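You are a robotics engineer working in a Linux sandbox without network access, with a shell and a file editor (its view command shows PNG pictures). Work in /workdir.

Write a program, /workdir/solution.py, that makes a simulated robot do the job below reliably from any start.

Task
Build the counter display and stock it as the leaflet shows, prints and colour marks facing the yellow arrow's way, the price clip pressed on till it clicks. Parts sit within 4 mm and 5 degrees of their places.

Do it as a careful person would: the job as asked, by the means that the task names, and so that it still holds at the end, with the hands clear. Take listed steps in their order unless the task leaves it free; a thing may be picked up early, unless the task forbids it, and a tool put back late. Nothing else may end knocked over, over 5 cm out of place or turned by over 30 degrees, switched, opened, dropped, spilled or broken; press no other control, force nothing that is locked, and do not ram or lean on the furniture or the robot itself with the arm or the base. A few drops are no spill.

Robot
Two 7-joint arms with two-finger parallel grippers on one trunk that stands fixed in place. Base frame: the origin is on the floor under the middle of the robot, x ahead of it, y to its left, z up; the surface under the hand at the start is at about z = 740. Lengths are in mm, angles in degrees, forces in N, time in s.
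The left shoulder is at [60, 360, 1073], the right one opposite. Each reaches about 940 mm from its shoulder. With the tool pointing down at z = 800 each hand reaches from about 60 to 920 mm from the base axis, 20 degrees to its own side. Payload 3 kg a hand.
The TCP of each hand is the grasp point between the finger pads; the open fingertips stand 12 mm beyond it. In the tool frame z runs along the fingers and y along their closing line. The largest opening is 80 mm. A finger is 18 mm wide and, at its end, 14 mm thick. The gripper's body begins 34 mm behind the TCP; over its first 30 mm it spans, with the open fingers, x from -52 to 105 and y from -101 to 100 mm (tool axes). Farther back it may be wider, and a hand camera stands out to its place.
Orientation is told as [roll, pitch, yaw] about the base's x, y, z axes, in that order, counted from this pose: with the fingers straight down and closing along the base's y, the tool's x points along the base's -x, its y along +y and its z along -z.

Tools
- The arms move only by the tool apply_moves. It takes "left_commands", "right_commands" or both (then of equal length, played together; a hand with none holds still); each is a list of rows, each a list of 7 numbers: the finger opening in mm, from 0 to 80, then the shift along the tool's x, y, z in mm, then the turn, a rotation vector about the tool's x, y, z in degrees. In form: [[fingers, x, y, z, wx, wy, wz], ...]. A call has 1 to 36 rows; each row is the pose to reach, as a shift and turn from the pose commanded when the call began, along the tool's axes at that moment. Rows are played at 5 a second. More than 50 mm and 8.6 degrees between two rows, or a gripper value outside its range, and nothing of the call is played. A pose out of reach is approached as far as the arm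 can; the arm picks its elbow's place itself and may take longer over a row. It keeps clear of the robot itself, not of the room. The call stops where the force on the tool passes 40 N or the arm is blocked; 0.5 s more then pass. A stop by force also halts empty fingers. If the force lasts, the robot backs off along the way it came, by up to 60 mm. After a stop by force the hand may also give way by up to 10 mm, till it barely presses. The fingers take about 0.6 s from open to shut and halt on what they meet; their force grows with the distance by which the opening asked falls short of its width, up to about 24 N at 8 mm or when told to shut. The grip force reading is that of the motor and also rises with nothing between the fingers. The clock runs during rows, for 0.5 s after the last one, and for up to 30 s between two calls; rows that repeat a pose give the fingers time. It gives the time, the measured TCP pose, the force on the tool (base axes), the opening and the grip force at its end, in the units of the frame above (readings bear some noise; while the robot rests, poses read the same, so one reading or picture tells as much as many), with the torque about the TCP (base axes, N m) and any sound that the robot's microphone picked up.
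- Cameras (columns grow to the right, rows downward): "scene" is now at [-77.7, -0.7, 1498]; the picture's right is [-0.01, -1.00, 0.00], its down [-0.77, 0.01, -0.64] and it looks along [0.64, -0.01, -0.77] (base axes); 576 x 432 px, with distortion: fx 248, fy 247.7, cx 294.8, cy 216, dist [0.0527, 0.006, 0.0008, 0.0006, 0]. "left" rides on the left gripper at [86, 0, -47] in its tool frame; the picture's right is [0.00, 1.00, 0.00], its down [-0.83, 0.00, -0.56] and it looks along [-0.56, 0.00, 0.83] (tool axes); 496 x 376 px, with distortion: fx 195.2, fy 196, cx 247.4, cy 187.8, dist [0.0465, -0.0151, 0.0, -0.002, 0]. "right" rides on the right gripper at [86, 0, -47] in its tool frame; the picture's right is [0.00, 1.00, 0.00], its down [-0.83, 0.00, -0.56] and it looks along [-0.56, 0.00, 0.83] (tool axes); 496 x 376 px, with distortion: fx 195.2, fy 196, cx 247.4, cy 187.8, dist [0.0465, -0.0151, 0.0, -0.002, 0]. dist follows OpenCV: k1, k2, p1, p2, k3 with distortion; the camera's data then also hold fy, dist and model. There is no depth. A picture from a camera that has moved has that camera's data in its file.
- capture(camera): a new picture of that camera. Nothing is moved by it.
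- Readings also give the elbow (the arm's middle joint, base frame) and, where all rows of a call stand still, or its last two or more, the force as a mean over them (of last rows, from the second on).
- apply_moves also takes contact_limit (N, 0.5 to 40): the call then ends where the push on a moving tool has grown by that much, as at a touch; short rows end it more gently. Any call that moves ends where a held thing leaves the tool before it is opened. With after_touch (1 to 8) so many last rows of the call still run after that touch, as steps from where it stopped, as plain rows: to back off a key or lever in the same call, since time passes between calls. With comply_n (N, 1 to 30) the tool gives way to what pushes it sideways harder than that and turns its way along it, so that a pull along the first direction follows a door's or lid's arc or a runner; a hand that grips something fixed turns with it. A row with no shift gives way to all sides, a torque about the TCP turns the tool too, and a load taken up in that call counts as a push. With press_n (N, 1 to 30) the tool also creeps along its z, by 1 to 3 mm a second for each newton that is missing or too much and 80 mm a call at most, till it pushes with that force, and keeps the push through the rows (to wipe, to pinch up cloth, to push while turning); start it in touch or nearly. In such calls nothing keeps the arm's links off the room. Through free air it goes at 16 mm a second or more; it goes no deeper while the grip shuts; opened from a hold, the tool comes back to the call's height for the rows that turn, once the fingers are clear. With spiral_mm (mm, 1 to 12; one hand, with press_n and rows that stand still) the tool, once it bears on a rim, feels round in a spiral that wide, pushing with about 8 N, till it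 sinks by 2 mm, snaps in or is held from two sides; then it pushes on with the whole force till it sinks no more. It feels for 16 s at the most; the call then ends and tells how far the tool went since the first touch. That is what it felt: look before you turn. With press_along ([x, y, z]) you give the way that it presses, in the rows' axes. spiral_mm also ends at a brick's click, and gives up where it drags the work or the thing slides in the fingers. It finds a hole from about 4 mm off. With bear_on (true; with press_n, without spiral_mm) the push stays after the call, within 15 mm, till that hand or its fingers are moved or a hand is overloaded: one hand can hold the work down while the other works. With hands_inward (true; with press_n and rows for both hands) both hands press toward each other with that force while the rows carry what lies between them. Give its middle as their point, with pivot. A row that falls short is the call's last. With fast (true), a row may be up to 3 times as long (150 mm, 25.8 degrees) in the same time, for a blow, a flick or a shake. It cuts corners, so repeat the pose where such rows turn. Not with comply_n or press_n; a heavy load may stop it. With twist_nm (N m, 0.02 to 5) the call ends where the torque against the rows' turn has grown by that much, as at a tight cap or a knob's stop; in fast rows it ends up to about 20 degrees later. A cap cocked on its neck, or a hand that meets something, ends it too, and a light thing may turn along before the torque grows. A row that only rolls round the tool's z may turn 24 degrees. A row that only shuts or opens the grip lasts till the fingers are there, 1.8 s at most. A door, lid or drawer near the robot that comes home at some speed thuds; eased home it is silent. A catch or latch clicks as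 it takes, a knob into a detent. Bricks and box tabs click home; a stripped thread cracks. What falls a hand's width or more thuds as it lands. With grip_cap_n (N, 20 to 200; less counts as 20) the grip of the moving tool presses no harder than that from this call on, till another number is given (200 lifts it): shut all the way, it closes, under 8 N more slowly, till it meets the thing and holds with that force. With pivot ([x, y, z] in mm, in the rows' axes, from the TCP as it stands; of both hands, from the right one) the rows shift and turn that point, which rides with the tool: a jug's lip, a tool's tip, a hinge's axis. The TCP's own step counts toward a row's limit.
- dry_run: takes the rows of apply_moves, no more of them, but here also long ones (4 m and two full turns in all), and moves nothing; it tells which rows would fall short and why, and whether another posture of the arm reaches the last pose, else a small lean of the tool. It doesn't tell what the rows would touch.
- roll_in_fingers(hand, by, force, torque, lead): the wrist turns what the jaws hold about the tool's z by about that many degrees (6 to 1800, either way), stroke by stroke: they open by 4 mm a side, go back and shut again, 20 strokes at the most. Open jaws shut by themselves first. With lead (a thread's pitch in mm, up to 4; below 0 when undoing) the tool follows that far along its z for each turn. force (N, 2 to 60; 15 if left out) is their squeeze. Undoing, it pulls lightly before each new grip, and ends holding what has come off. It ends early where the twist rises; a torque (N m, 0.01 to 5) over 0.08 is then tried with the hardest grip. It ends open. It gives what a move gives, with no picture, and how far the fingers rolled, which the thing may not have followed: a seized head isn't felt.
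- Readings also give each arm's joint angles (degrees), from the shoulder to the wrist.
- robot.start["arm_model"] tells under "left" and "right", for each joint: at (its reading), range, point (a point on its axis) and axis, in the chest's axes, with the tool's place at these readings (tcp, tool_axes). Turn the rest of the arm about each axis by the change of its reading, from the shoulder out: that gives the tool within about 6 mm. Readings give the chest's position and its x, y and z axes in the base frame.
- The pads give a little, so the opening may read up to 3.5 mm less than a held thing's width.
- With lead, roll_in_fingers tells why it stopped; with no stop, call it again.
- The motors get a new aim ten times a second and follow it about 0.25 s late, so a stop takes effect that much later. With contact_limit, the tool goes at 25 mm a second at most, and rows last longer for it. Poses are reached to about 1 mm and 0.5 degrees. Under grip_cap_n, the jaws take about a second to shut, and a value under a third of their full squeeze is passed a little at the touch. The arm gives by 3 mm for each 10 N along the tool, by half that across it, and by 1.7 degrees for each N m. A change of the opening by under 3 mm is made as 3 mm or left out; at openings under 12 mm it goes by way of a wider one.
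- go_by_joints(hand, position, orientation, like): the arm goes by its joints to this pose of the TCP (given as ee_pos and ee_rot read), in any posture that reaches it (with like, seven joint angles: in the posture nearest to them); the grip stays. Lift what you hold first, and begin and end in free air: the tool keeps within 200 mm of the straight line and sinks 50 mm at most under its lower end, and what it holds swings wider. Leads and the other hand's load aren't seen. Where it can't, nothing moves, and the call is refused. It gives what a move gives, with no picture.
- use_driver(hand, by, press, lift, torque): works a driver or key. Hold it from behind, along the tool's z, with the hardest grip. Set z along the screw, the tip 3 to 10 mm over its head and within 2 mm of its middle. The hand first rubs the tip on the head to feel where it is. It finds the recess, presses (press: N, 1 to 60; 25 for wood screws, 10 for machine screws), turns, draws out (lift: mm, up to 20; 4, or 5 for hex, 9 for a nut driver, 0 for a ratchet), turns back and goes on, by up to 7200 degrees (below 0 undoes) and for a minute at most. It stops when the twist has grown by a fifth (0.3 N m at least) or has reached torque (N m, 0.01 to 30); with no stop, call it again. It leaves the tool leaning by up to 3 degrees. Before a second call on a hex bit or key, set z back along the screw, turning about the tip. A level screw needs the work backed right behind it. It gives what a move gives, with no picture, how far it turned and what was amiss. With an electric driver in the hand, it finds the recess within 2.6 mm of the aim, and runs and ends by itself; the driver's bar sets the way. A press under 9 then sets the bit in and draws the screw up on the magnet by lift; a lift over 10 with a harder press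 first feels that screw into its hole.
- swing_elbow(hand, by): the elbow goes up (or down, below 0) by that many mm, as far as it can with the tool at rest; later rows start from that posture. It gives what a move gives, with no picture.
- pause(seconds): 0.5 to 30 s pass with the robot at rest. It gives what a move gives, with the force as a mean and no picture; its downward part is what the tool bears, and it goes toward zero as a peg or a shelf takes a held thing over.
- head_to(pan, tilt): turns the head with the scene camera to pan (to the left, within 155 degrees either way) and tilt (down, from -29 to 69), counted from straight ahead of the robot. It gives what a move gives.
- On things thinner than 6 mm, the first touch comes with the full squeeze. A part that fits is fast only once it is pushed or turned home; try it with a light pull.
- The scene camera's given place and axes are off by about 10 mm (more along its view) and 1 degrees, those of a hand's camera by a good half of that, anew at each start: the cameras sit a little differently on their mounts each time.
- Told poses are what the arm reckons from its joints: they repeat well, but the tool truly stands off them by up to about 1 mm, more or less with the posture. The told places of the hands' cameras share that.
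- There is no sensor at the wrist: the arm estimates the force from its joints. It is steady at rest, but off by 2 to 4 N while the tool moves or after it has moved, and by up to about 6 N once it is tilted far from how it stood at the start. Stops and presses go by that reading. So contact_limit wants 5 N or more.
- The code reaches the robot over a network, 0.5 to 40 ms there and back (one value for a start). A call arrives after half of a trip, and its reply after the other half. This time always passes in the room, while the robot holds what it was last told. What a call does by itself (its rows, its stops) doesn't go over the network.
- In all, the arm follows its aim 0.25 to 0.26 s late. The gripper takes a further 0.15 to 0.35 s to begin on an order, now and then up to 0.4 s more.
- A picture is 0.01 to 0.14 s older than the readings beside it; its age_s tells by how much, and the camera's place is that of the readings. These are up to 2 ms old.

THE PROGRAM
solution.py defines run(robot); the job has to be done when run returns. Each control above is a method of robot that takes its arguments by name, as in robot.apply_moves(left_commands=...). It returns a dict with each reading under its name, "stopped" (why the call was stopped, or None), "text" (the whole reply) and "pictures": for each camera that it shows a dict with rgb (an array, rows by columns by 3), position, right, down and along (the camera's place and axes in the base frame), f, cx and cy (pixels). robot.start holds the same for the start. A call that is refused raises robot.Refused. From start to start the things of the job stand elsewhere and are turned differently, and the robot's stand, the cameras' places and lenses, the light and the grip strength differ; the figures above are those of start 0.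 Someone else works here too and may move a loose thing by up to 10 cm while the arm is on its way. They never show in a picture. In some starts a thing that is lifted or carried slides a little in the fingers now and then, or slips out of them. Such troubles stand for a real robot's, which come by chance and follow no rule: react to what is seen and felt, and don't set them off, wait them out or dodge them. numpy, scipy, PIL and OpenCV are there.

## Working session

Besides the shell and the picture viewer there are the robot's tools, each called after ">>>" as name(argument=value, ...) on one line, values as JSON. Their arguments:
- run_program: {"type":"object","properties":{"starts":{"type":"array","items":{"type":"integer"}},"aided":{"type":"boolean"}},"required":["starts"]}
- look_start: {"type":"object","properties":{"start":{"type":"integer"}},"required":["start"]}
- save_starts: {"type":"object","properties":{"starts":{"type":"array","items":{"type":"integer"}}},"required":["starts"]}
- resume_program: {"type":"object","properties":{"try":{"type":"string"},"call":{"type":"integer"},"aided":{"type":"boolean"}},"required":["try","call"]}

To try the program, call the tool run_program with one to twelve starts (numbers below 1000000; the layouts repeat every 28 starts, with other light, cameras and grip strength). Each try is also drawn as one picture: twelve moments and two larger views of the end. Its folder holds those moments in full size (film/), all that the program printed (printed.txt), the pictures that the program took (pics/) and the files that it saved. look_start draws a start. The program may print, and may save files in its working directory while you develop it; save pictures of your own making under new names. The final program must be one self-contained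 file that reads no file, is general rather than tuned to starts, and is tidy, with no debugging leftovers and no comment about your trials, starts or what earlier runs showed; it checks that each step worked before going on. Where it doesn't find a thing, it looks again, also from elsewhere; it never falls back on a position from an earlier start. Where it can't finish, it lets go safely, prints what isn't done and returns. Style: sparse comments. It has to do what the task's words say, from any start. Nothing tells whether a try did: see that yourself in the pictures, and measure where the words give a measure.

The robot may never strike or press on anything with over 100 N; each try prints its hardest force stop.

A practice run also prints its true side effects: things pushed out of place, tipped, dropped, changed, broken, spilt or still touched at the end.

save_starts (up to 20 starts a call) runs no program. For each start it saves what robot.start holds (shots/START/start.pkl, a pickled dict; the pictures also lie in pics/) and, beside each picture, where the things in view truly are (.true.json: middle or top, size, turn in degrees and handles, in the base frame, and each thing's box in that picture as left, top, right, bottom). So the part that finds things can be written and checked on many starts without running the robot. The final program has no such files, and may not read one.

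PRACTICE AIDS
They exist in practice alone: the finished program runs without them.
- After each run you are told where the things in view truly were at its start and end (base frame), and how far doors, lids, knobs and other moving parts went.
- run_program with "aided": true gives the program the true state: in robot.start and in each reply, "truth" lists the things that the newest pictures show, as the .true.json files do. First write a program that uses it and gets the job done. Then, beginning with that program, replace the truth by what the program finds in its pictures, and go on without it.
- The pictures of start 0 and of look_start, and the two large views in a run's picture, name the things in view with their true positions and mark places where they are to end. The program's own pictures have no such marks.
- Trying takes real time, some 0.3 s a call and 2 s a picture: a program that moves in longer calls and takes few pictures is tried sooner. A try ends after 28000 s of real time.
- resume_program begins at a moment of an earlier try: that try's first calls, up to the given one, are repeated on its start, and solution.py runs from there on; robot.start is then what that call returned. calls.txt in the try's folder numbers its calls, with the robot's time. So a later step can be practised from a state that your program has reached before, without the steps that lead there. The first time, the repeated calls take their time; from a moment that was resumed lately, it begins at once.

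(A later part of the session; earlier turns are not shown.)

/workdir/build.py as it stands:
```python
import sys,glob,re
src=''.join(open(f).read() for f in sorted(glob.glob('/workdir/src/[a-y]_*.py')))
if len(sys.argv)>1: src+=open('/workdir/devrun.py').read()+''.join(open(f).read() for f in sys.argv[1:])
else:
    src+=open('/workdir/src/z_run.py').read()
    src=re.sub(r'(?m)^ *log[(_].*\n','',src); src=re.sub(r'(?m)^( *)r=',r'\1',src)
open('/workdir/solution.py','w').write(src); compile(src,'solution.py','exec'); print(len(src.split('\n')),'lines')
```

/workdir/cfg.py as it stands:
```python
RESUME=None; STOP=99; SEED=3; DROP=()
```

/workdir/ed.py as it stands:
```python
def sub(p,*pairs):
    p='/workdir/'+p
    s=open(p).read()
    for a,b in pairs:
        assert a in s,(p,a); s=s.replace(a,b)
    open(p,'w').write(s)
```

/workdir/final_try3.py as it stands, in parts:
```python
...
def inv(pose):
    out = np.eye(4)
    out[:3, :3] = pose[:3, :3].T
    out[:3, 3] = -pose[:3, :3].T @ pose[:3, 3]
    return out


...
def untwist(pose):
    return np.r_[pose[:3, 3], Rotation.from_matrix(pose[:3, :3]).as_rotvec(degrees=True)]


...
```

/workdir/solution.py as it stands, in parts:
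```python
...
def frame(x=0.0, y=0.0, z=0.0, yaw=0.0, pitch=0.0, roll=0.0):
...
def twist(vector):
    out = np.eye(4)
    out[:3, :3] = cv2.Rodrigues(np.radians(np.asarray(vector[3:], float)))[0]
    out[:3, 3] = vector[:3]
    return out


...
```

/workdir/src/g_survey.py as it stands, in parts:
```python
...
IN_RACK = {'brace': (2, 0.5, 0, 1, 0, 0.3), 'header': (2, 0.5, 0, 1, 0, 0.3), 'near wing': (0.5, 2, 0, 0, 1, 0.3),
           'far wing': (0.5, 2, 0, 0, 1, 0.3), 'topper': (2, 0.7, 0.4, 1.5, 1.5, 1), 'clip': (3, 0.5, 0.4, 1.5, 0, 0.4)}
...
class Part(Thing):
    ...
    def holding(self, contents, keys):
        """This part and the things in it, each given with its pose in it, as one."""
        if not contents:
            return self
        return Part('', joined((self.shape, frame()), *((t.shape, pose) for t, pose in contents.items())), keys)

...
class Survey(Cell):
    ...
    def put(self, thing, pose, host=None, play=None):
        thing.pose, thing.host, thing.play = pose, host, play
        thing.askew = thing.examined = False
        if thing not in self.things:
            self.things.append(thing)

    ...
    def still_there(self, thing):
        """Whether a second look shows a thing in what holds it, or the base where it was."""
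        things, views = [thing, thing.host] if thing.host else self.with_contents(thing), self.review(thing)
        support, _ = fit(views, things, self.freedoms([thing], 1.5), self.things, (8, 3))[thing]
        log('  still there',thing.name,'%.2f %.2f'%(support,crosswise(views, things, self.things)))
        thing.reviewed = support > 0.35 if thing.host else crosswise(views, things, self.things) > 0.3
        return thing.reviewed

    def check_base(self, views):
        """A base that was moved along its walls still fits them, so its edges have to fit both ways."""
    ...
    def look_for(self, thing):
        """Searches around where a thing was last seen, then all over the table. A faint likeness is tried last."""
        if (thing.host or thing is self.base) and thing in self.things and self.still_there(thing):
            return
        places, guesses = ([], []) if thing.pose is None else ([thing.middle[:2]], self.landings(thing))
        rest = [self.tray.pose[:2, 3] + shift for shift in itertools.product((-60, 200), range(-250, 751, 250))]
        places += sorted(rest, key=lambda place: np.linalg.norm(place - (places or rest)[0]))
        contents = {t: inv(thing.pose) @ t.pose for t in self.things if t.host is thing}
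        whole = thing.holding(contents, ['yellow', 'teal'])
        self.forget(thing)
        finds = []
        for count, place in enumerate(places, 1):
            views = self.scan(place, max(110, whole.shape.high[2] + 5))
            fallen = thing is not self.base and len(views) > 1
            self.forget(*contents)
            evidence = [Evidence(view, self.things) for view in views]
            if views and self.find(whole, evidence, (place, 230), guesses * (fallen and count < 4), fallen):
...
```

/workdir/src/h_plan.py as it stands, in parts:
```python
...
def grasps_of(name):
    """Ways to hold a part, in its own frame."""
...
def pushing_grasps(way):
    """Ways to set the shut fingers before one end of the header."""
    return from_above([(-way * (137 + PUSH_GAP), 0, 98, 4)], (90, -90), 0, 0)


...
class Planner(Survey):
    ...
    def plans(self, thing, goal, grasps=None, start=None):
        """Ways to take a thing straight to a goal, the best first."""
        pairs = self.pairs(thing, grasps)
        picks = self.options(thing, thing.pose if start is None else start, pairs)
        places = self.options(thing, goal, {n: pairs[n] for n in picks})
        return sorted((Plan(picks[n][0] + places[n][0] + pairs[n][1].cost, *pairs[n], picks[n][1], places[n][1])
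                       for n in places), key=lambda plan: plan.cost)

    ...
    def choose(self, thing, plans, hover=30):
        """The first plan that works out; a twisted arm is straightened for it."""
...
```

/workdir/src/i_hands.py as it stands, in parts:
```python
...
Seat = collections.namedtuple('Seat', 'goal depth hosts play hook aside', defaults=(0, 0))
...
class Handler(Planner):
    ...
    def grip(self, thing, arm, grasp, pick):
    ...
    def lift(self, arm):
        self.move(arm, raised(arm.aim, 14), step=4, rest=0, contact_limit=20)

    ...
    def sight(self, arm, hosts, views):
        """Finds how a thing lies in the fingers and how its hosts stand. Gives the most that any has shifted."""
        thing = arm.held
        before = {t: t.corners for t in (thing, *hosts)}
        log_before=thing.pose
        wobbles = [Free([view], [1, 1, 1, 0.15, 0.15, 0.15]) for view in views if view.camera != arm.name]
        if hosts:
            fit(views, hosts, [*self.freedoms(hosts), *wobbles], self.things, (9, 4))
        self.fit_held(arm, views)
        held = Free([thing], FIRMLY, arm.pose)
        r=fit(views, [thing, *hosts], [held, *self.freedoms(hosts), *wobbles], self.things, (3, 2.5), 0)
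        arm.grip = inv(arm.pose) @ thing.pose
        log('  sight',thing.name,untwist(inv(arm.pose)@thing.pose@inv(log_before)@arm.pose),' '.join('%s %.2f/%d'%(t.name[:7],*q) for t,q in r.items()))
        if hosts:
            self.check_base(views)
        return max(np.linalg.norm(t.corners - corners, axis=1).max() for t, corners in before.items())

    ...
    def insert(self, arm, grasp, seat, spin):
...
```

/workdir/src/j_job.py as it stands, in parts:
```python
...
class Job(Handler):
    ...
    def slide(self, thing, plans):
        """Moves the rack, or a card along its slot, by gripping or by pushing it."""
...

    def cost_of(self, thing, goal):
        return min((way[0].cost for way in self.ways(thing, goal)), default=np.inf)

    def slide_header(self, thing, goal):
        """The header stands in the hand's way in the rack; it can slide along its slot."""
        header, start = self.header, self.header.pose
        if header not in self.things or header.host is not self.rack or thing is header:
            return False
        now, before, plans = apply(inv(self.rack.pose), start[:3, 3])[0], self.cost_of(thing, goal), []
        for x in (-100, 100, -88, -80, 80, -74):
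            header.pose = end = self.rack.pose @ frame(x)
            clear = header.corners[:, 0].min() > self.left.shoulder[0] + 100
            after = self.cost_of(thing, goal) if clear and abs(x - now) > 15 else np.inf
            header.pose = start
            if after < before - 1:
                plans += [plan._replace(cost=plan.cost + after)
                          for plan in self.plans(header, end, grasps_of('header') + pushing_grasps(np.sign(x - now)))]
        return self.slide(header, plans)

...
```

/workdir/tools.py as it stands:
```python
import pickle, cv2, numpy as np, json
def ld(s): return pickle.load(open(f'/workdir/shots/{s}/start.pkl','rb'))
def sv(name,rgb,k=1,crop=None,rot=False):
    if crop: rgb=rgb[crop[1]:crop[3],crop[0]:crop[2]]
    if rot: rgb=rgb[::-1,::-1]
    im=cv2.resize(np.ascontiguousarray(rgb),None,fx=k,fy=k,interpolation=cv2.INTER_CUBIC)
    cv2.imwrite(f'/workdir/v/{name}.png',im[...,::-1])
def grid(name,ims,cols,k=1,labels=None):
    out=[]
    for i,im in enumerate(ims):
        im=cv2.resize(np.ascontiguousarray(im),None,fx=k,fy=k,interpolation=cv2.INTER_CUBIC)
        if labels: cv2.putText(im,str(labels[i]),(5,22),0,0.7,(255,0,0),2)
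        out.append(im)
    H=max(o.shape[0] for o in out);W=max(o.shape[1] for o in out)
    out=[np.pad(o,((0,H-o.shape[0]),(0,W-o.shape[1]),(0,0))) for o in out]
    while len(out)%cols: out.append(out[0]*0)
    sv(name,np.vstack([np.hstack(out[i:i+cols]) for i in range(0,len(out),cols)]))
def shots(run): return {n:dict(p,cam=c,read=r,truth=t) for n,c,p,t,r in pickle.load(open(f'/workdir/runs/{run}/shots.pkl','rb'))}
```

View /workdir/v/a.png

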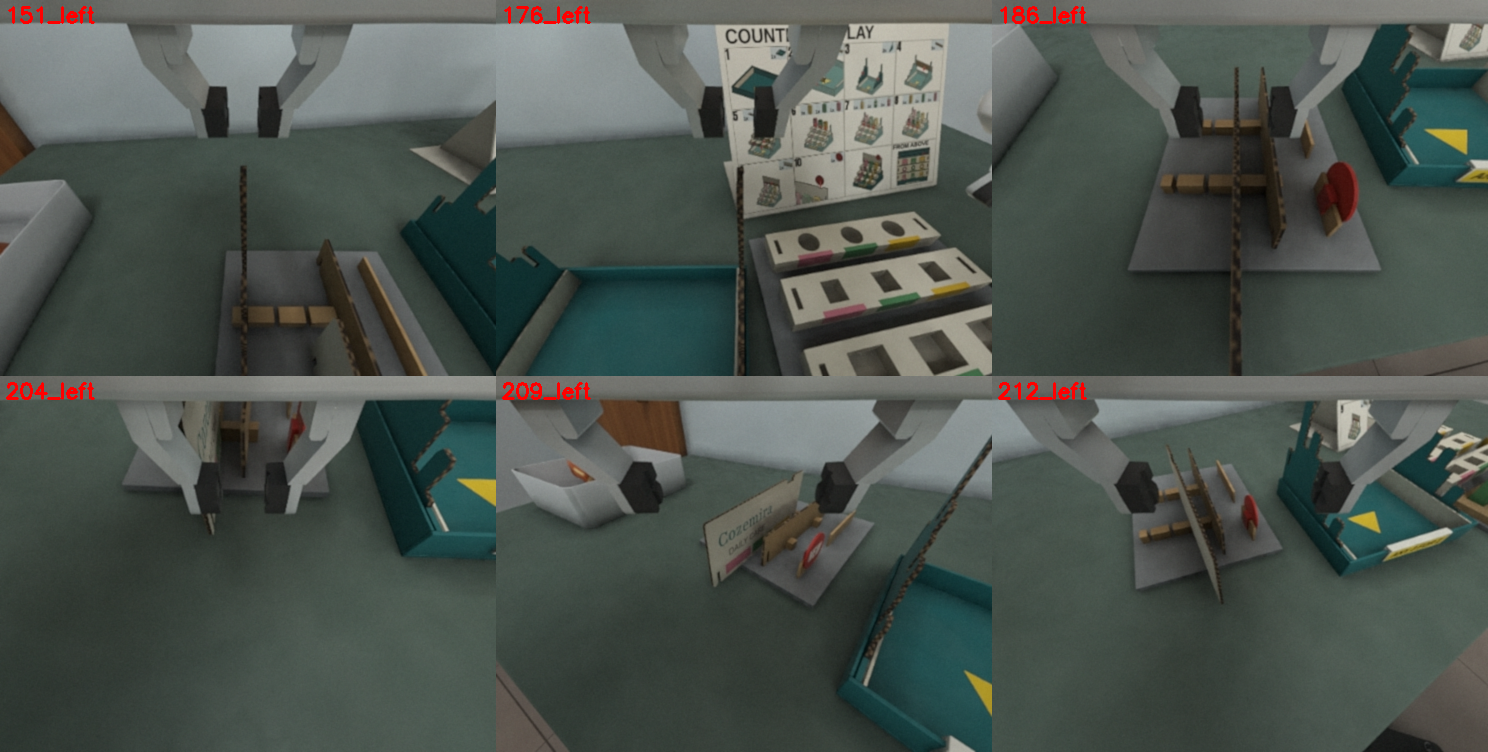

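```bash
cd /workdir && cat src/h_plan.py | grep -v "^ *log[(_]" | sed -n 1,215p
```

```text
# ---------------------------------------------------------------- choosing how to hold things

Grasp = collections.namedtuple('Grasp', 'pose width opening cost touch', defaults=(False,))
Plan = collections.namedtuple('Plan', 'cost arm grasp pick place')
LEANS = (0, 15, -15, 30, -30, 45, -45)
PUSH_GAP = 7.0


def from_above(places, yaws, width, opening, leans=LEANS, cost=0.0):
    return [Grasp(tool(x, y, z, yaw, lean), width, opening, cost + extra + (lean / 32) ** 2)
            for x, y, z, extra in places for yaw in yaws for lean in leans]


@functools.cache
def grasps_of(name):
    """Ways to hold a part, in its own frame."""
    if name.endswith('wing'):
        return from_above([(0, 63.5, 187, 0), (0, 63.5, 195, 2.5)], (90, -90), 4, 15)
    if name in ('header', 'brace'):
        top = 100 if name == 'header' else 56
        places = [(x, 0, top - deep, (x / 50) ** 2 + risk) for deep, risk in ((14, 0), (8, 1.2), (2, 5))
                  for x in (0, -20, 20, -40, 40, -60, 55, *((65, -75, 75) if name == 'brace' else ()))]
        return from_above(places, (0, 180), 4, 22, (*LEANS, 8, -8), 0.7) + from_above(places[:5], (0, 180), 4, 34)
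    if name == 'topper':
        return from_above([(0, -3.9, 19, 0), (0, -3.9, 24, 2)], (0, 180), 3, 22)
    if name == 'rack':
        return from_above([(x, y, 15, 0) for x in (-50, 50) for y in (17.5, 52.5)], (90, -90), 16, 32, LEANS[:3])
    if name == 'clip':
        return from_above([(x, 0, -2, abs(x) / 6) for x in (0, -12, 12, -24, 24)], (0, 180), 10.6, 26)
    if name.endswith('tier'):
        across = from_above([(x, 0, 23.5, (x / 35) ** 2) for x in (0, -20, 20, -40, 40)], (0, 180), 46, 52, LEANS[:5])
        web = {'cream tier': 28.4, 'serum tier': 42.2, 'lip balm tier': 42.4}[name]
        return across + from_above([(x, 0, 24, 0) for x in (-33, 33)], (90, -90), web, web + 9, (0, 8, -8), 20)
    width, depth, height = SIZES[name.split(' ', 1)[1]]
    sides = [(90, width), (-90, width), (0, depth), (180, depth)] if 'serum' not in name else [(0, 17.8)]
    most = 7.5 if 'serum' in name else 11
    ways = [(lean, deep, 0) for lean in (0, 9, -9, 18, -18, 30, -30) for deep in (most, 4.5)]
    ways += [(lean, most, back) for lean in (40, -40, 50, -50) for back in (0, 5, 9)]
    return [Grasp(tool(0, 0, height - deep, yaw, lean) @ frame(0, 0, -back), size, size + 14,
                  ((lean + 8) / 32) ** 2 + back / 6 + (most - deep) / 4) for yaw, size in sides for lean, deep, back in ways]


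def lying_grasps(face_up):
    """Ways to hold the price clip by its width: by its whole face, or by the lip on its back."""
    side, width = (frame(0, 2.3, -11.5, roll=90), 23) if face_up else (frame(0, -1.2, -7.25, roll=-90), 14.5)
    return [Grasp(side @ tool(x, 0, tip_depth(lean), yaw, lean), width, width + 8, (lean / 25) ** 2 + (46 - abs(x)) / 15,
                  not face_up) for x in (-46, 46, -36, 36) for yaw in (0, 180) for lean in LEANS[:5]]


def pressing_grasps(thing):
    """Ways to set both fingertips on a lying thing, one behind the other along its length."""
    middle = apply(thing.pose, [0, 0, -7.25]) if thing.name == 'clip' else thing.middle
    top = inv(thing.pose) @ frame(*middle[:2], thing.corners[:, 2].max(), thing.bearing)
    turns = range(-75, 91, 15) if thing.name == 'topper' else (0, 3, -3, 6, -6, 10, -10)
    xs = [x for x in (0, -15, 15, -30, 30) if abs(x) < thing.shape.radius - 26]
    return [Grasp(top @ tool(x, 0, 0, yaw + turn, lean) @ frame(9 * np.sign(lean), 0, -12), 24, 24,
                  (lean / 25) ** 2 + abs(x) / 30 + min(abs(turn), 10) / 20)
            for x, yaw, turn, lean in itertools.product(xs, (90, -90), turns, (0, 5, -5, 12, -12, 22, -22, 35, -35))]


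def pushing_grasps(way):
    """Ways to set the shut fingers before one end of the header."""
    return from_above([(-way * (137 + PUSH_GAP), 0, 98, 4)], (90, -90), 0, 0)


def handles_of(name):
    """Blocks of a part that the fingers can span, each with the axis along which they close, some with a turn."""
    if name.endswith('wing'):
        return [((-2, 2, 54.1, 72.9, 140, 168), 1), ((-2, 2, -29.5, -9.5, 0, 98), 0), ((-2, 2, -93, 94, 0, 36), 0),
                ((-2, 2, -8, 4, 0, 72), 2), ((-2, 2, 19.5, 39.5, 110, 129), 1), ((-2, 2, -29.5, -9.5, 74, 93), 1),
                ((-2, 2, -58, -45, 0, 36), 2), ((-2, 2, 54.1, 72.9, 40, 200), 0)]
    if name in ('header', 'brace'):
        edges = ((-95, 95, -2, 2, 0, 56), 2) if name == 'brace' else ((87, 123, -2, 2, 93, 105), 0)
        return [((-123, 123, -2, 2, 0, 100 if name == 'header' else 56), 1), edges]
    if name == 'topper':
        return [*(((-27.8, 27.8, -5.4, -2.4, -4, 4), 0, 0, pitch) for pitch in range(0, 180, 15)),
                ((-10, 10, 0, 5.5, -25, -2), 0), ((-22, 22, -5.4, -2.4, 2, 22), 1)]
    if name == 'clip':
        return [((-55, 55, -5.3, -2.2, -23, 0), 2), ((-55, 55, 2.2, 5.3, -14.5, 0), 2), ((-55, 55, -5.3, 5.3, -14.5, 0), 1)]
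    if name.endswith('tier'):
        return [((-105, 105, -23, 23, 0, 26), axis) for axis in (1, 2)]
    width, depth, height = np.multiply(SIZES[name.split(' ', 1)[1]], [0.5, 0.5, 1])
    if name.endswith('serum'):
        return [((-4, 4, -13.8, 13.8, 0, 52), 1)]
    return [((-width, width, -depth, depth, 0, height), axis) for axis in range(2 + (height < 75))]


def way_up(pose):
    """The steepest way out of a grasp that keeps the fingers beside what they span."""
    way = UP - pose[2, 1] * pose[:3, 1]
    return way / np.linalg.norm(way)


def tip_depth(lean):
    return 12 * np.cos(np.radians(lean)) + 9 * abs(np.sin(np.radians(lean)))


def spins_of(thing, pose):
    """The turns about its own axis that make no difference to a thing, as far as they keep its y level."""
    if not thing.round:
        return [frame()]
    return [frame(yaw=heading(pose[2, :2]) + yaw) for yaw in range(0, 360, 30 if abs(pose[2, 2]) > 0.99 else 180)]


class Planner(Survey):
    """Chooses hands and grasps that are free and in reach at both ends of a move."""

    def access(self, arm, pose, opening, obstacles):
        """The cost of coming down to a hand pose; infinite if that can't be done."""
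        spare = np.hypot(*(apply(pose, [0, 0, -150]) - self.other(arm).shoulder)[:2]) - 205
        if pose[2, 2] > -0.55 or abs(pose[2, 1]) > 0.65 or spare < 1:
            return np.inf
        gap = self.clearance(arm, [pose], obstacles, opening)
        if gap < 1.2:
            return np.inf
        over = shifted(pose, 55 * way_up(pose))
        joints, strain = arm.posture(pose)
        strain = max(strain, arm.posture(over)[1])
        if strain > 4 or self.clearance(arm, [pose, over], obstacles, opening, enough=1.2) < 1.2:
            return np.inf
        room = gap_between(blocks_of([arm.forearm(joints)]), obstacles)
        if room < -3:
            return np.inf
        crossing = max(0, -pose[1, 3] * arm.side - 50) / 150
        failed = sum(6 * (apart(pose, miss)[0] < 12 and apart(pose, miss)[1] < 20) for miss in arm.misses)
        return strain + 3 / gap + (40 / spare) ** 2 + max(0, 30 - room) / 10 + crossing + failed + 8 * abs(pose[2, 1])

    def options(self, thing, pose, pairs, without=()):
        """For each (arm, grasp) that can hold the thing in this pose: the cost, and the pose with its best spin."""
        obstacles = self.obstacles(thing, *without)
        out = {}
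        for number, (arm, grasp) in pairs.items():
            cost, best = min(((self.access(arm, pose @ spin @ grasp.pose, grasp.opening, obstacles), pose @ spin)
                              for spin in spins_of(thing, pose)), key=lambda option: option[0])
            if cost < np.inf:
                out[number] = cost, best
        return out

    def pairs(self, thing, grasps=None):
        own = Thing('', thing.shape, frame())
        grasps = [g for g in (grasps_of(thing.name) if grasps is None else grasps)
                  if gap_between(blocks_of([Thing('', palm_shape(), g.pose)]), blocks_of([own])) > 2]
        return dict(enumerate(itertools.product(self.arms, grasps)))

    def plans(self, thing, goal, grasps=None, start=None):
        """Ways to take a thing straight to a goal, the best first."""
        pairs = self.pairs(thing, grasps)
        picks = self.options(thing, thing.pose if start is None else start, pairs)
        places = self.options(thing, goal, {n: pairs[n] for n in picks})
        return sorted((Plan(picks[n][0] + places[n][0] + pairs[n][1].cost, *pairs[n], picks[n][1], places[n][1])
                       for n in places), key=lambda plan: plan.cost)

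    def feasible(self, thing, plan, hover=30):
        """Whether there is a free way for the whole of a plan, and the arm can follow it. Without hover the thing slides."""
        arm, grasp = plan.arm, plan.grasp
        pick, place = plan.pick @ grasp.pose, plan.place @ grasp.pose
        there = next(self.routes(arm, arm.aim, shifted(pick, 50 * way_up(pick)), self.around(arm), grasp.opening), None)
        onward = self.routes(arm, raised(pick, 10), raised(place, hover), self.around(arm, thing), grasp.width,
                             (thing, inv(grasp.pose))) if hover else [[]]
        return there and any(self.in_reach(arm, [*there, pick, *way, place]) for way in itertools.islice(onward, 2))

    def choose(self, thing, plans, hover=30):
        """The first plan that works out; a twisted arm is straightened for it."""
        first, second = ([plan for plan in plans if (plan.arm is plans[0].arm) == same] for same in (True, False))
        for plan in first[:4] + second[:4] + first[4:16:2] + second[4:16:2]:
            self.park(self.other(plan.arm))
            if plan.arm.wound > 35:
                self.park(plan.arm)
            if self.feasible(thing, plan, hover):
                return plan
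        return None

    def bare(self, place, radius=55):
        """Whether the first pictures showed nothing but table top around a place."""
        points = np.c_[np.vstack([circle(*place, radius, 12), circle(*place, radius / 2, 6)]), np.full(18, TABLE)]
        for view in self.overviews:
            pixels = view.project(points)
            fits = agreement(logarithm(view.sample(pixels[None])[0]), logarithm(PALETTE[MATERIAL['table']]))
            if view.inside(pixels).all() and np.percentile(fits, 15) > 0.45:
                return True
        return False

    def free_spots(self, thing):
        """Places on the table with room for a hand around them, the nearest first."""
        obstacles = blocks_of([t for t in self.things if t is not thing])
        room = Shape([box(-1, 1, -1, 1, 0, 130, 'hand')])
        places = np.mgrid[330:900:40, -640:640:40].reshape(2, -1).T
        places = list(places[within(self.table, places, thing.shape.radius + 25)])
        places.sort(key=lambda p: np.linalg.norm(p - thing.middle[:2]) + 0.7 * np.linalg.norm(p - self.base.middle[:2]))
        need = max(thing.shape.radius + 25, 70)
        for place in places:
            if gap_between(blocks_of([Thing('', room, frame(*place, TABLE))]), obstacles, 200) > need and self.bare(place):
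                yield frame(*place, TABLE)

    def by_way_of(self, thing, goal, stops):
        """Plans that set a thing down upright at one of the stops, from where another grasp can take it to its goal."""
        pairs = self.pairs(thing)
        picks, places = self.options(thing, thing.pose, pairs), self.options(thing, goal, pairs)
        plans = []
        for count, stop in enumerate(stops):
            if not picks or (len(plans) > 6 and count > 16) or count > 120:
                break
            best = sorted(picks, key=lambda n: picks[n][0] + pairs[n][1].cost)[:10]
            firsts = self.options(thing, stop, {n: pairs[n] for n in best})
            best = sorted(places, key=lambda n: places[n][0] + pairs[n][1].cost)[:14]
            seconds = self.options(thing, stop, {n: pairs[n] for n in best}) if firsts else {}
            onward = min((seconds[n][0] + places[n][0] + pairs[n][1].cost for n in seconds), default=None)
            if seconds:
                plans += [Plan(picks[n][0] + firsts[n][0] + pairs[n][1].cost + onward, *pairs[n], picks[n][1], firsts[n][1])
                          for n in firsts]
        return sorted(plans, key=lambda plan: plan.cost)

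    def lay_outs(self, thing):
```

```bash
cd /workdir && ls runs/053_start201/pics | grep -E "^(1[6-9]|20)" | tr '\n' ' '; cat runs/053_start201/pics/186_left.json | head -c 900; python - <<'E'
import cv2
a=cv2.imread('/workdir/runs/053_start201/film/07_298s.png'); print(a.shape)
E
```

```text
160_left.json 160_left.png 165_right.json 165_right.png 166_left.json 166_left.png 171_right.json 171_right.png 172_left.json 172_left.png 176_left.json 176_left.png 186_left.json 186_left.png 204_left.json 204_left.png 209_left.json 209_left.png {"position": [468.8, 321.3, 930.3], "right": [0.1492, 0.9888, 0.0026], "down": [0.8149, -0.1246, 0.5659], "along": [0.5599, -0.0823, -0.8245], "f": 195.2, "cx": 247.4, "cy": 187.8, "fy": 196.0, "dist": [0.0465, -0.0151, 0.0, -0.002, 0], "model": "radial", "age_s": 0.127}(400, 640, 3)
```

```bash
cd /workdir && cat kin.py; cat kk.sh; cat devrun.py | head -90; ls runs | awk -F_start '{n=$2%28; if(n==5) print}' | tr '\n' ' '
```

```text
# kinematic dry simulation of the whole job from a saved state
from dev import *
import sys,traceback
class KRobot:
    class Refused(Exception): pass
    def way(s,kw):
        h='left' if 'left_commands' in kw else 'right'; a=getattr(s.J,h)
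        return a,[a.aim@twist(r[1:]) for r in kw[h+'_commands']],kw[h+'_commands'][-1][0]
    def dry_run(s,**kw):
        a,P,_=s.way(kw); ob=blocks_of(s.J.body(s.J.other(a)))
        for p in a.steps([a.aim,*P],80,40):
            j,st=a.posture(p)
            if j is None or np.hypot(*(p[:2,3]-s.J.other(a).shoulder[:2]))<215 or gap_between(blocks_of([a.forearm(j)]),ob)<-10: log('#dry short'); return {'text':'fall short'}
        return {'text':''}
    def apply_moves(s,**kw):
        a,P,o=s.way(kw); s.n+=1; j=a.posture(P[-1])[0]
        if j is None: log('  NOTE unreachable',a.name,pstr(P[-1]@DOWN))
        else: a.joints=j
        a.settle(P[-1]); a.opening=o if o else (a.width if a.held else s.J.expect); return {'stopped':None}
    def swing_elbow(s,**k): return {'stopped':None}
    def go_by_joints(s,**k): return {'stopped':None}
class KJob(Job):
    expect=0
    def note(s,r): return r['stopped']
    def picture(s,a): return None
    def recheck(s,*a): pass
    def sight(s,*a): return 0
    def examine(s,t): t.sure=t.examined=True
    def in_place(s,*a): return True
    def fit_held(s,*a): pass
    def press_home(s,a): return True
    def close_on(s,t,a,g): s.expect=g.width-.5; r=Job.close_on(s,t,a,g); s.expect=0; return r
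    def lower(s,a,pose,slow,limit,up=UP):
        d={5:7 if slow[0][1]==12 else 3.5,6:9,8:2 if len(slow)==2 else 0}[limit]; s.move(a,shifted(pose,d*up)); return d
    def inspect(s): pass
    def look_for(s,t): raise Trouble('notseen')
Arm.wound=0
def _fit(views,things,*a,**k): return {t:(1,100) for t in things}
class _V:
    told=np.eye(4)
def kin(run,tag=0,start=None,edit=None):
    import dev; dev.fit=_fit
    J=offline(run,tag); J.__class__=KJob; KJob.picture=lambda s,a:_V(); R=KRobot(); R.J=J; R.n=0; J.robot=R; LOG.clear(); t0=time.time(); out=[]
    for a in J.arms: a.settle(a.aim); a.joints=a.posture(a.aim)[0] if a.posture(a.aim)[0] is not None else a.joints
    if edit: edit(J)
    for i,(t,seat) in enumerate(J.steps()):
        if i<(tag if start is None else start): continue
        k=len(LOG); err=''
        try: J.install(t,seat)
        except Exception as e:
            err='!!%s:%s(%s)'%(t.name,e,'<'.join(f.name for f in traceback.extract_tb(e.__traceback__)[:0:-1]))
            for a in J.arms:
                if a.held: a.release()
            J.put(t,seat.goal(),J.base,seat.play)
        L=LOG[k:]; pl=[l.split(' (')[0].split()[1:] for l in L if l.startswith('  plan')]
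        out.append('+'.join(('H' if p[0]=='header' and t.name!='header' else '')+p[-2][0]+'%.0f'%float(p[-1]) for p in pl)+('?w' if any('no watcher' in l for l in L) else '')+('?u' if any('unreach' in l for l in L) else '')+err)
    print(run,' '.join(out),'%.0fs'%(time.time()-t0),flush=True); return J
if __name__=='__main__':
    for r in sys.argv[1:]: kin(r)
#!/bin/bash
cd /workdir; export OMP_NUM_THREADS=1; printf '%s\n' "$@" | xargs -P2 -n1 python kin.py 2>&1 | sed 's/there is no way to take the/NOWAY/g' | cut -c1-400


# ---- dev wrapper
import warnings; warnings.filterwarnings('ignore','Gimbal')
import pickle as _pk, time as _tm
np.set_printoptions(precision=1,suppress=True,linewidth=200)
_LOG=open('log.txt','a')
def log(*a): print(*a,file=_LOG,flush=True)
def pstr(P):
    r=Rotation.from_matrix(P[:3,:3]).as_euler('xyz',degrees=True)
    return '(%.1f %.1f %.1f | %.1f %.1f %.1f)'%(*P[:3,3],r[2],r[1],r[0])
class Spy:
    def __init__(s,r): s.r=r; s.start=r.start; s.Refused=r.Refused; s.n=0; s.last=r.start; s.np=0
    def fill(s):
        s.start=dict(s.start,pictures={h:s.r.capture(camera=h)['pictures'][h] for h in('left','right')}); return s
    def __getattr__(s,name):
        f=getattr(s.r,name)
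        def g(**kw):
            t=_tm.time(); o=f(**kw); s.n+=1
            if name=='capture':
                p=dict(o['pictures'][kw['camera']]); p['rgb']=np.array(p['rgb']); p['cam']=kw['camera']; p['truth']=o.get('truth')
                p['read']={k:v for k,v in s.last.items() if k not in('pictures','text','truth')}
                _pk.dump(p,open('p%03d.pkl'%s.np,'wb')); log('#%d capture %s -> p%03d'%(s.n,kw['camera'],s.np)); s.np+=1
            elif name=='dry_run': log('#%d dry'%s.n,o['text'][:150].replace('\n',' '))
            else:
                s.last=o; h=kw.get('hand') or ('left' if 'left_commands' in kw else 'right')
                snd=[l for l in o['text'].split('\n') if l.startswith('heard')]
                log('#%d %s %s t%.0f n%d'%(s.n,name[:5],h[0],o['time'],len(kw.get(h+'_commands',[]))),o[h+'_ee_pos'],o[h+'_ee_rot'][::-1],'w',o[h+'_grip_width'],'F',o[h+'_wrist_force'],{k:v for k,v in kw.items() if 'commands' not in k and k not in('position','orientation','like')} or '',(o['stopped'] or '')[:STOPLEN],*snd)
            return o
        return g
STOPLEN=90
024_start5 030_start33 032_start33 033_start5 034_start5 035_start5 036_start5 037_start61 042_start117 048_start145 053_start201 
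```

```bash
cd /workdir && cat x3.py devstate.py; grep -l -i "slide" runs/*/log.txt | wc -l; grep -i -h "slide" runs/04[0-9]*/log.txt runs/05*/log.txt | head -5
```

```text
def run(robot):
    J=Job(Spy(robot).fill() if RESUME else Spy(robot))
    try:
        if RESUME: load_state(J,'/workdir/runs/%s/state_%d.pkl'%RESUME); J.robot.n+=2
        else: J.survey()
        for i,(thing,seat) in enumerate(J.steps()):
            if RESUME and i<RESUME[1]: continue
            if i>STOP: break
            save_state(J,i); log('== step',i,thing.name,'call',J.robot.n)
            J.install(thing,seat)
        else:
            save_state(J,50); log('== step 50 inspect call',J.robot.n)
            log('NOTE inspect',[t.name for t in J.inspect()])
            J.stand_down(); log('DONE')
    except Exception as e: log('FAIL',repr(e),' < '.join('%s:%d'%(f.name,f.lineno) for f in traceback.extract_tb(e.__traceback__)[::-1])); save_state(J,99)
import os,traceback
def save_state(J,tag):
    st=dict(bench=J.bench.pose,table=J.table,n=J.robot.n,np=J.robot.np,things=[(t.name,t.pose,t.host and t.host.name,t.play,t.sure,t.askew) for t in J.things],arms=[(a.mount,a.camera,a.asked,a.aim,a.moves) for a in J.arms],
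            last={k:v for k,v in J.robot.last.items() if k not in('pictures','truth')},model=J.robot.start['arm_model'],held=[(a.held and a.held.name,a.grip,getattr(a,'width',0)) for a in J.arms],
            over=[(v.image,v.pose) for v in getattr(J,'overviews',[])])
    _pk.dump(st,open('state_%s.pkl'%tag,'wb'))
def load_state(J,path):
    st=_pk.load(open(path,'rb'))
    for n,p,h,pl,*su in st['things']: J.put(J.part[n],p,h and J.part[h],pl); J.part[n].sure,J.part[n].askew=(su+[False,False])[:2]
    L=J.part['leaflet']
    if L.pose[2,2]>.99: L.pose=L.pose@frame(0,0,5,roll=-30.7)
    for a,s in zip(J.arms,st['arms']): a.mount,a.camera,a.asked,a.aim,a.moves=s
    J.robot.n=st['n']; J.overviews=[]; J.bench.pose=frame(*J.tray.pose[:2,3]-[228,0],TABLE); J.table=ConvexHull(np.maximum(st["table"].points,[J.tray.pose[0,3]-208,-np.inf]))
    for a,(im,p) in zip(J.arms,st['over']):
        v=View(J.robot.start['pictures'][a.name],a.name,np.eye(4),[],J.table); v.image,v.pose=im,p; J.overviews.append(v)

_sight=Job.sight
def _sight2(J,arm,hosts,views):
    d=dict(np=J.robot.np,nv=len(views),cams=[v.camera for v in views],arm=arm.name,held=arm.held.name,hosts=[h.name for h in hosts],grip=arm.grip,poses=[a.pose for a in J.arms],joints=[a.joints for a in J.arms],
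        things=[(t.name,t.pose,t.host and t.host.name,t.play) for t in J.things],shape=(arm.held.shape.high-arm.held.shape.low)/(arm.held.usual.high-arm.held.usual.low))
    r=_sight(J,arm,hosts,views); d['after']={t.name:t.pose for t in J.things}
    _pk.dump(d,open('sight_%03d.pkl'%d['np'],'wb')); return r
Job.sight=_sight2
0
```

```bash
cd /workdir && cat > t60.py <<'E'
from dev import *
import pickle,glob
for d in sorted(glob.glob('runs/0[45]*_start*')):
    out=[]
    for i in (0,1,3,4,16):
        try: st=pickle.load(open(f'{d}/state_{i}.pkl','rb'))
        except FileNotFoundError: out.append('  -'); continue
        T={n:p for n,p,*_ in st['things']}
        u=untwist(inv(T['rack'])@T['header']); out.append('%4.0f(%4.1f,%4.1f)'%(u[0],u[1],u[5]))
    if any(o.strip()!='-' and abs(float(o.split('(')[0]))>15 for o in out): print(d[5:],'L%d'%(int(d.split('start')[1])%28),*out)
E
python t60.py; grep -h "plan header" runs/048_start145/log.txt | cut -c1-200
```

```text
040_start103 L19    0(-0.1,-0.0) -100( 1.1,-0.4) -100( 1.3,-0.3) -100( 0.9,-0.5) -100( 0.9,-0.5)
040_start104 L20    0(-0.2, 0.1)    0(-0.2, 0.1)   -0(-0.3, 0.0) -101( 0.2, 0.2) -101( 0.2, 0.2)
040_start105 L21    0(-0.2, 0.1)    0(-0.2, 0.1)   -0( 0.3,-0.0)  101( 0.8, 0.2)  101( 0.8, 0.2)
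040_start106 L22    0(-0.6, 0.1) -100( 0.4, 0.1) -101( 0.5,-0.2) -101(-0.4, 0.1) -101(-0.4, 0.1)
040_start107 L23    0(-0.3,-0.0)  -88(-0.7,-0.1)  -88(-0.7,-0.3)  -87( 0.1,-0.2)  -87( 0.1,-0.2)
040_start108 L24    0(-0.7,-0.0)  -98( 0.0,-0.3)  -99( 0.4,-0.1) -101(-0.0, 0.0) -101(-0.0, 0.0)
040_start109 L25   -0(-0.0, 0.0)  -99(-0.3,-0.3) -100( 0.4,-0.0)  -99( 0.1, 0.0)  -99( 0.1, 0.0)
040_start110 L26    0( 0.0,-0.0)    0( 0.0,-0.0)   -1( 0.5,-0.1)  101( 0.2, 0.5)  101( 0.2, 0.5)
040_start111 L27    0(-0.3, 0.1) -100( 0.0,-0.1) -101(-0.0,-0.4) -102(-0.2,-0.3) -102(-0.2,-0.3)
040_start112 L0    0(-0.1,-0.0)    0(-0.1,-0.0)   -0( 0.1, 0.1)  101( 0.8, 0.2)  101( 0.8, 0.2)
040_start113 L1   -0( 0.2, 0.1)   -0( 0.2, 0.1)   -0(-0.1, 0.0) -100( 0.1,-0.0) -100( 0.1,-0.0)
040_start114 L2    0(-0.2, 0.0)    0(-0.2, 0.0)   -0( 0.2, 0.0)  -99(-0.6, 0.1)  -99(-0.6, 0.1)
048_start123 L11   -0(-0.3, 0.0)  -99(-0.3,-0.3) -101(-0.1,-0.1) -102( 0.1,-0.0) -102( 0.1,-0.0)
048_start125 L13    0( 0.6,-0.0)    0( 0.6,-0.0)   -0( 1.0,-0.2)  101(-0.5,-0.4)  101(-0.5,-0.4)
048_start135 L23    0(-0.3,-0.1)  -80( 0.2,-0.2)  -79( 0.2,-0.5)  -79( 0.2,-0.2)  -79( 0.2,-0.2)
048_start138 L26   -0( 0.1,-0.0)   -0( 0.1,-0.0)   -1( 0.6,-0.1)  102(-0.4,-0.2)  102(-0.4,-0.2)
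048_start145 L5    0( 0.2,-0.0)  -98(-0.7, 0.2)  -98(-0.7, 0.1)  100( 0.3,-0.1)  100( 0.3,-0.1)
048_start147 L7   -0( 0.0,-0.1)  -99(-0.6,-0.1) -100(-0.4,-0.3) -101(-0.2,-0.2) -101(-0.2,-0.2)
048_start149 L9    0(-0.0,-0.1)  -80(-0.7,-0.3)  -81( 0.2,-0.5)  -80( 0.3,-0.1)  -80( 0.3,-0.1)
048_start150 L10    0( 0.0,-0.1)    0( 0.0,-0.1)    0( 0.0,-0.1)  -82( 0.0,-0.0)  -82( 0.0,-0.0)
048_start151 L11    0(-0.1, 0.1) -101( 0.1,-0.3) -101( 0.0,-0.6) -102(-0.3,-0.1) -102(-0.3,-0.1)
048_start153 L13   -0( 0.3, 0.0)   -0( 0.3, 0.0)   -1( 0.9, 0.2)  102(-0.7,-0.0)  102(-0.7,-0.0)
048_start155 L15    0( 0.1,-0.0)    0( 0.1,-0.0)    0( 0.1,-0.0)  101( 0.3,-0.1)  101( 0.3,-0.1)
049_start150 L10   -   -   -   -  -82( 0.0,-0.0)
051_start140 L0    0(-0.2, 0.1)    0(-0.2, 0.1)   -0( 0.4,-0.2)  102( 0.1,-0.1)  102( 0.1,-0.1)
051_start141 L1   -0( 0.1, 0.0)   -0( 0.1, 0.0)   -3( 1.7,-0.4)  100(-0.7,-0.3)  100(-0.7,-0.3)
051_start142 L2    0(-0.2, 0.0)    0(-0.2, 0.0)    0( 0.2, 0.0)  100(-0.5, 0.1)  100(-0.5, 0.1)
051_start143 L3   -0(-0.3, 0.1)   -0(-0.3, 0.1)   -1(-0.3,-0.0)  101( 0.5, 0.3)  101( 0.5, 0.3)
051_start144 L4    0( 0.5, 0.0)    0( 0.5, 0.0)   -1( 0.7,-0.1)  103( 0.3, 0.1)  103( 0.3, 0.1)
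051_start146 L6    0(-0.2, 0.2)  -88(-0.3, 0.1)  -89(-0.1,-0.4)  -88(-0.4,-0.1)  -88(-0.4,-0.1)
051_start148 L8    0( 0.6,-0.0)  -99( 0.9, 0.1) -101( 1.1, 0.3)  -99( 0.1, 0.2)  -99( 0.1, 0.2)
051_start152 L12   -0( 0.0, 0.1) -100( 1.0,-0.2) -100( 1.2, 0.0) -102( 0.8, 0.0) -102( 0.8, 0.0)
051_start154 L14    0(-0.3,-0.1) -100(-0.6, 0.1) -100(-0.3, 0.1) -100(-0.0, 0.2) -100(-0.0, 0.2)
051_start156 L16    0( 0.3, 0.1)    0( 0.3, 0.1)   -1( 0.4, 0.2)  102(-0.6,-0.0)  102(-0.6,-0.0)
051_start178 L10    0( 0.0, 0.0)    0( 0.0, 0.0)    1(-0.0,-0.1)  -81(-0.8, 0.0)  -81(-0.8, 0.0)
051_start188 L20   -0(-0.1, 0.1)   -0(-0.1, 0.1)    1( 0.3,-0.0)  100(-0.1, 0.2)  100(-0.1, 0.2)
  plan header left 4.0 (-60.0 0.0 86.0 | 0.0 8.0 0.0) of 323
  plan header left 4.9 (0.0 0.0 86.0 | 0.0 0.0 0.0) of 530
  plan header left 0.5 (-20.0 0.0 86.0 | 0.0 0.0 0.0) of 134
```

```bash
cd /workdir && grep -n "def candidates" -A48 src/d_search.py; cat xb.py; grep -n "self.base" src/g_survey.py src/i_hands.py | cut -c1-170
```

```text
121:def candidates(evidence, shape, keys, rests, floor, near, reach, tumbled=False):
122-    """The likeliest poses of a shape within reach of a point, grown from stray pixels of its key materials.
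123-
124-    A state holds x, y, yaw, the number of a rest, and for a tumbled thing also lift, pitch and roll."""
125-    random = np.random.default_rng(1)
126-    points, _, materials = surface(shape)
127-    rests = np.array(lying(shape, (0, 0), (180, 0), *ON_SIDES) if tumbled else rests)
128-    heights = rests[:, 2] @ np.r_[shape.middle, 1]
129-    seeds, size = 14000 if tumbled else 1500, min(shape.radius, 90)
130-
131-    def poses_of(states):
132-        rest = states[:, 3].astype(int)
133-        poses = np.tile(np.eye(4), (len(states), 1, 1))
134-        poses[:, :3, :3] = Rotation.from_euler('ZYX', states[:, [2, 5, 6]], degrees=True).as_matrix() @ rests[rest, :3, :3]
135-        poses[:, :3, 3] = (np.c_[states[:, :2], floor(states[:, :2]) + heights[rest] + states[:, 4]]
136-                           - poses[:, :3, :3] @ shape.middle)
137-        return poses
138-
139-    def allowed(states):
140-        close = (np.hypot(*(states[:, :2] - near[:2]).T) < reach) & (states[:, 4] < 110)
141-        return close & within(evidence[0].view.table, states)
142-
143-    def scores(states):
144-        batches = np.array_split(poses_of(states), 1 + len(states) // 2000)
145-        gains = np.concatenate([sum(e.guess(shape, poses) for e in evidence) for poses in batches])
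146-        return gains * np.exp(-abs(states[:, 4]) / 70) - 1e6 * ~allowed(states)
147-
148-    found = [np.zeros((0, 7))]
149-    for e, key in itertools.product(evidence, keys):
150-        colour = logarithm(PALETTE[MATERIAL[key]] * 0.75)
151-        weight = np.maximum(agreement(e.seen, colour) - e.known - 0.15, 0) * (e.depth > 0) * (e.rays[:, 2] < -0.2)
152-        if not weight.any():
153-            continue
154-        rays = e.rays[random.choice(len(weight), 8 * seeds, p=weight / weight.sum(dtype=float))]
155-        states = np.c_[np.tile(near[:2], (len(rays), 1)), random.uniform(-180, 180, len(rays)),
156-                       random.integers(len(rests), size=len(rays)), random.exponential(30 * tumbled, len(rays)),
157-                       random.normal(0, 20 * tumbled, (len(rays), 2))]
158-        states[::3, 4:] = 0
159-        poses = poses_of(states)
160-        spots = random.choice(points[materials == MATERIAL[key]], len(rays))
161-        spots = (poses[:, :3, :3] @ spots[..., None])[..., 0] + poses[:, :3, 3]
162-        states[:, :2] += (e.eye + rays * ((spots[:, 2] - e.eye[2]) / rays[:, 2])[:, None] - spots)[:, :2]
163-        found.append(states[allowed(states)][:seeds // len(evidence)])
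164-    states = np.vstack(found)
165-    if not len(states):
166-        return []
167-    steps = np.array([size * 0.2, size * 0.2, 16, 0, size * 0.2 * tumbled, 14 * tumbled, 14 * tumbled])
168-    for keep, spread in ((40, 1.0), (30, 0.7), (20, 0.45), (14, 0.3), (12, 0.2), (10, 0.12)):
169-        for _ in range(1 + 2 * tumbled):
_ins=Job.insert
def _ins2(J,arm,grasp,seat,spin):
    s=SHIFT.pop(arm.held.name,None)
    if s:
        M=J.base.pose@frame(s[0],s[1],0,s[2])@inv(J.base.pose); log('NOTE true base',pstr(J.base.pose))
        for t in J.with_contents(J.base): t.pose=M@t.pose
    return _ins(J,arm,grasp,seat,spin)
Job.insert=_ins2
src/g_survey.py:87:        self.base, self.rack, self.tray, self.clip = (self.part[name] for name in ('base', 'rack', 'tray', 'clip'))
src/g_survey.py:113:        for thing in (self.rack, self.tray, self.base):
src/g_survey.py:212:        for thing, contents, keys in ((self.tray, tiers, ['wood']), (self.base, {}, []),
src/g_survey.py:253:        base, start, finds = self.base, view.pose, []
src/g_survey.py:262:        base = self.base
src/g_survey.py:300:        log(' '.join('%s %.2f'%(t.name,supports[t][0]) for t in things),pstr(self.base.pose))
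src/g_survey.py:301:        return min(supports[self.base][0], supports[self.rack][0])
src/g_survey.py:384:        display = [t.at(t.pose) for t in self.with_contents(self.base)]
src/g_survey.py:385:        others = [t for t in self.things if self.base not in (t, t.host)]
src/g_survey.py:387:        if not self.base.reviewed and crosswise(views, display, others) < 0.17:
src/g_survey.py:390:                raise Moved(self.base, 'is not where it was')
src/g_survey.py:413:        if (thing.host or thing is self.base) and thing in self.things and self.still_there(thing):
src/g_survey.py:424:            fallen = thing is not self.base and len(views) > 1
src/g_survey.py:439:                    return None if thing is self.base and whole.sure else self.examine(thing, views)
src/g_survey.py:461:            ahead = heading(self.base.middle - arm.shoulder) + swing
src/g_survey.py:462:            near = [self.look(arm, grid_of(self.base.pose, (-110, 0, 110), (-100, 0, 100), [38]), 230,
src/i_hands.py:41:        if not thing.host and gap_between(blocks_of([thing]), blocks_of([self.base]), 120) < 100:
src/i_hands.py:280:                    self.put(thing, goal @ twist(off), self.base, seat.play)
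```

```bash
cd /workdir && python - <<'E'
from ed import sub
sub('src/g_survey.py',
("""        if (thing.host or thing is self.base) and thing in self.things and self.still_there(thing):
            return
""","""        holders = {self.base: ['yellow', 'teal'], self.rack: ['plate', 'wood']}
        if (thing.host or thing in holders) and thing in self.things and self.still_there(thing):
            return
        if thing.host is self.rack and not self.still_there(self.rack):
            thing = self.rack
"""),
("whole = thing.holding(contents, ['yellow', 'teal'])","whole = thing.holding(contents, holders.get(thing))"),
("fallen = thing is not self.base and len(views) > 1","fallen = thing not in holders and len(views) > 1"),
("return None if thing is self.base and whole.sure else","return None if thing in holders and whole.sure else"),
('"""Whether a second look shows a thing in what holds it, or the base where it was."""','"""Whether a second look shows a thing in what holds it, or the base or the rack where it was."""'))
sub('src/i_hands.py',
("self.put(thing, goal @ twist(off), self.base, seat.play)","self.put(thing, goal @ twist(off), seat.hosts[0], seat.play)"),
("""        if hosts:
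            self.check_base(views)""","""        if self.base in hosts:
            self.check_base(views)"""))
sub('src/j_job.py',
("""    def cost_of(self""","""    def rerack(self, thing, plans):
        \"\"\"Lifts a card out of the rack and sets it in again.\"\"\"
        plan = self.choose(thing, sorted(plans, key=lambda plan: plan.cost))
        if not plan:
            return False
        place = inv(self.rack.pose) @ plan.place
        self.grip(thing, plan.arm, plan.grasp, plan.pick)
        self.lift(plan.arm)
        self.insert(plan.arm, plan.grasp, Seat(lambda: self.rack.pose @ place, 15, [self.rack], IN_RACK[thing.name]), frame())
        return True

    def cost_of(self"""),
("""        for x in (-100, 100, -88, -80, 80, -74):
""","""        # Once it has left one of the rack's combs, it would catch on that one and drag the rack.
        slides = abs(now) < 76
        for x in (-100, 100, -88, -80, 80, -74):
"""),
("""                plans += [plan._replace(cost=plan.cost + after)
                          for plan in self.plans(header, end, grasps_of('header') + pushing_grasps(np.sign(x - now)))]
        return self.slide(header, plans)""","""                grasps = grasps_of('header') + pushing_grasps(np.sign(x - now)) * int(slides)
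                plans += [plan._replace(cost=plan.cost + after) for plan in self.plans(header, end, grasps)]
        return self.slide(header, plans) if slides else self.rerack(header, plans)"""))
E
sed -n 372,382p src/g_survey.py; python build.py && python lint.py; awk 'length>125' solution.py; grep "== step" runs/048_start145/log.txt | head -5; grep -n "def ways\|def plans" -A1 src/*.py | head; grep -n "log(" src/h_plan.py | cut -c1-160
```

```text
                for turn in (-30, 30)]

    def still_there(self, thing):
        """Whether a second look shows a thing in what holds it, or the base or the rack where it was."""
        things, views = [thing, thing.host] if thing.host else self.with_contents(thing), self.review(thing)
        support, _ = fit(views, things, self.freedoms([thing], 1.5), self.things, (8, 3))[thing]
        log('  still there',thing.name,'%.2f %.2f'%(support,crosswise(views, things, self.things)))
        thing.reviewed = support > 0.35 if thing.host else crosswise(views, things, self.things) > 0.3
        return thing.reviewed

    def check_base(self, views):
2746 lines
attrs never read set()
2530 126 self.insert(plan.arm, plan.grasp, Seat(lambda: self.rack.pos
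[]
        self.insert(plan.arm, plan.grasp, Seat(lambda: self.rack.pose @ place, 15, [self.rack], IN_RACK[thing.name]), frame())
== step 0 clip call 48
== step 1 near wing call 94
== step 2 far wing call 126
== step 3 brace call 158
== step 4 lip balm tier call 204
src/h_plan.py:147:    def plans(self, thing, goal, grasps=None, start=None):
src/h_plan.py-148-        """Ways to take a thing straight to a goal, the best first."""
--
src/j_job.py:37:    def ways(self, thing, goal):
src/j_job.py-38-        """Ways to take a thing to its goal, each with one plan for every hand that holds it."""
172:                log('  plan',thing.name,plan.arm.name,'%.1f'%plan.cost,pstr(plan.grasp.pose@DOWN),'of',len(plans))
```

```bash
cd /workdir && python - <<'E'
from ed import sub
sub('src/j_job.py',
("""        place = inv(self.rack.pose) @ plan.place
""","""        place = inv(self.rack.pose) @ plan.place
        seat = Seat(lambda: self.rack.pose @ place, 15, [self.rack], IN_RACK[thing.name])
"""),
("self.insert(plan.arm, plan.grasp, Seat(lambda: self.rack.pose @ place, 15, [self.rack], IN_RACK[thing.name]), frame())","self.insert(plan.arm, plan.grasp, seat, frame())"))
E
echo "RESUME=None; STOP=3; SEED=3; DROP=()" > cfg.py; python build.py cfg.py devstate.py x3.py
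```

```text
2830 lines
```

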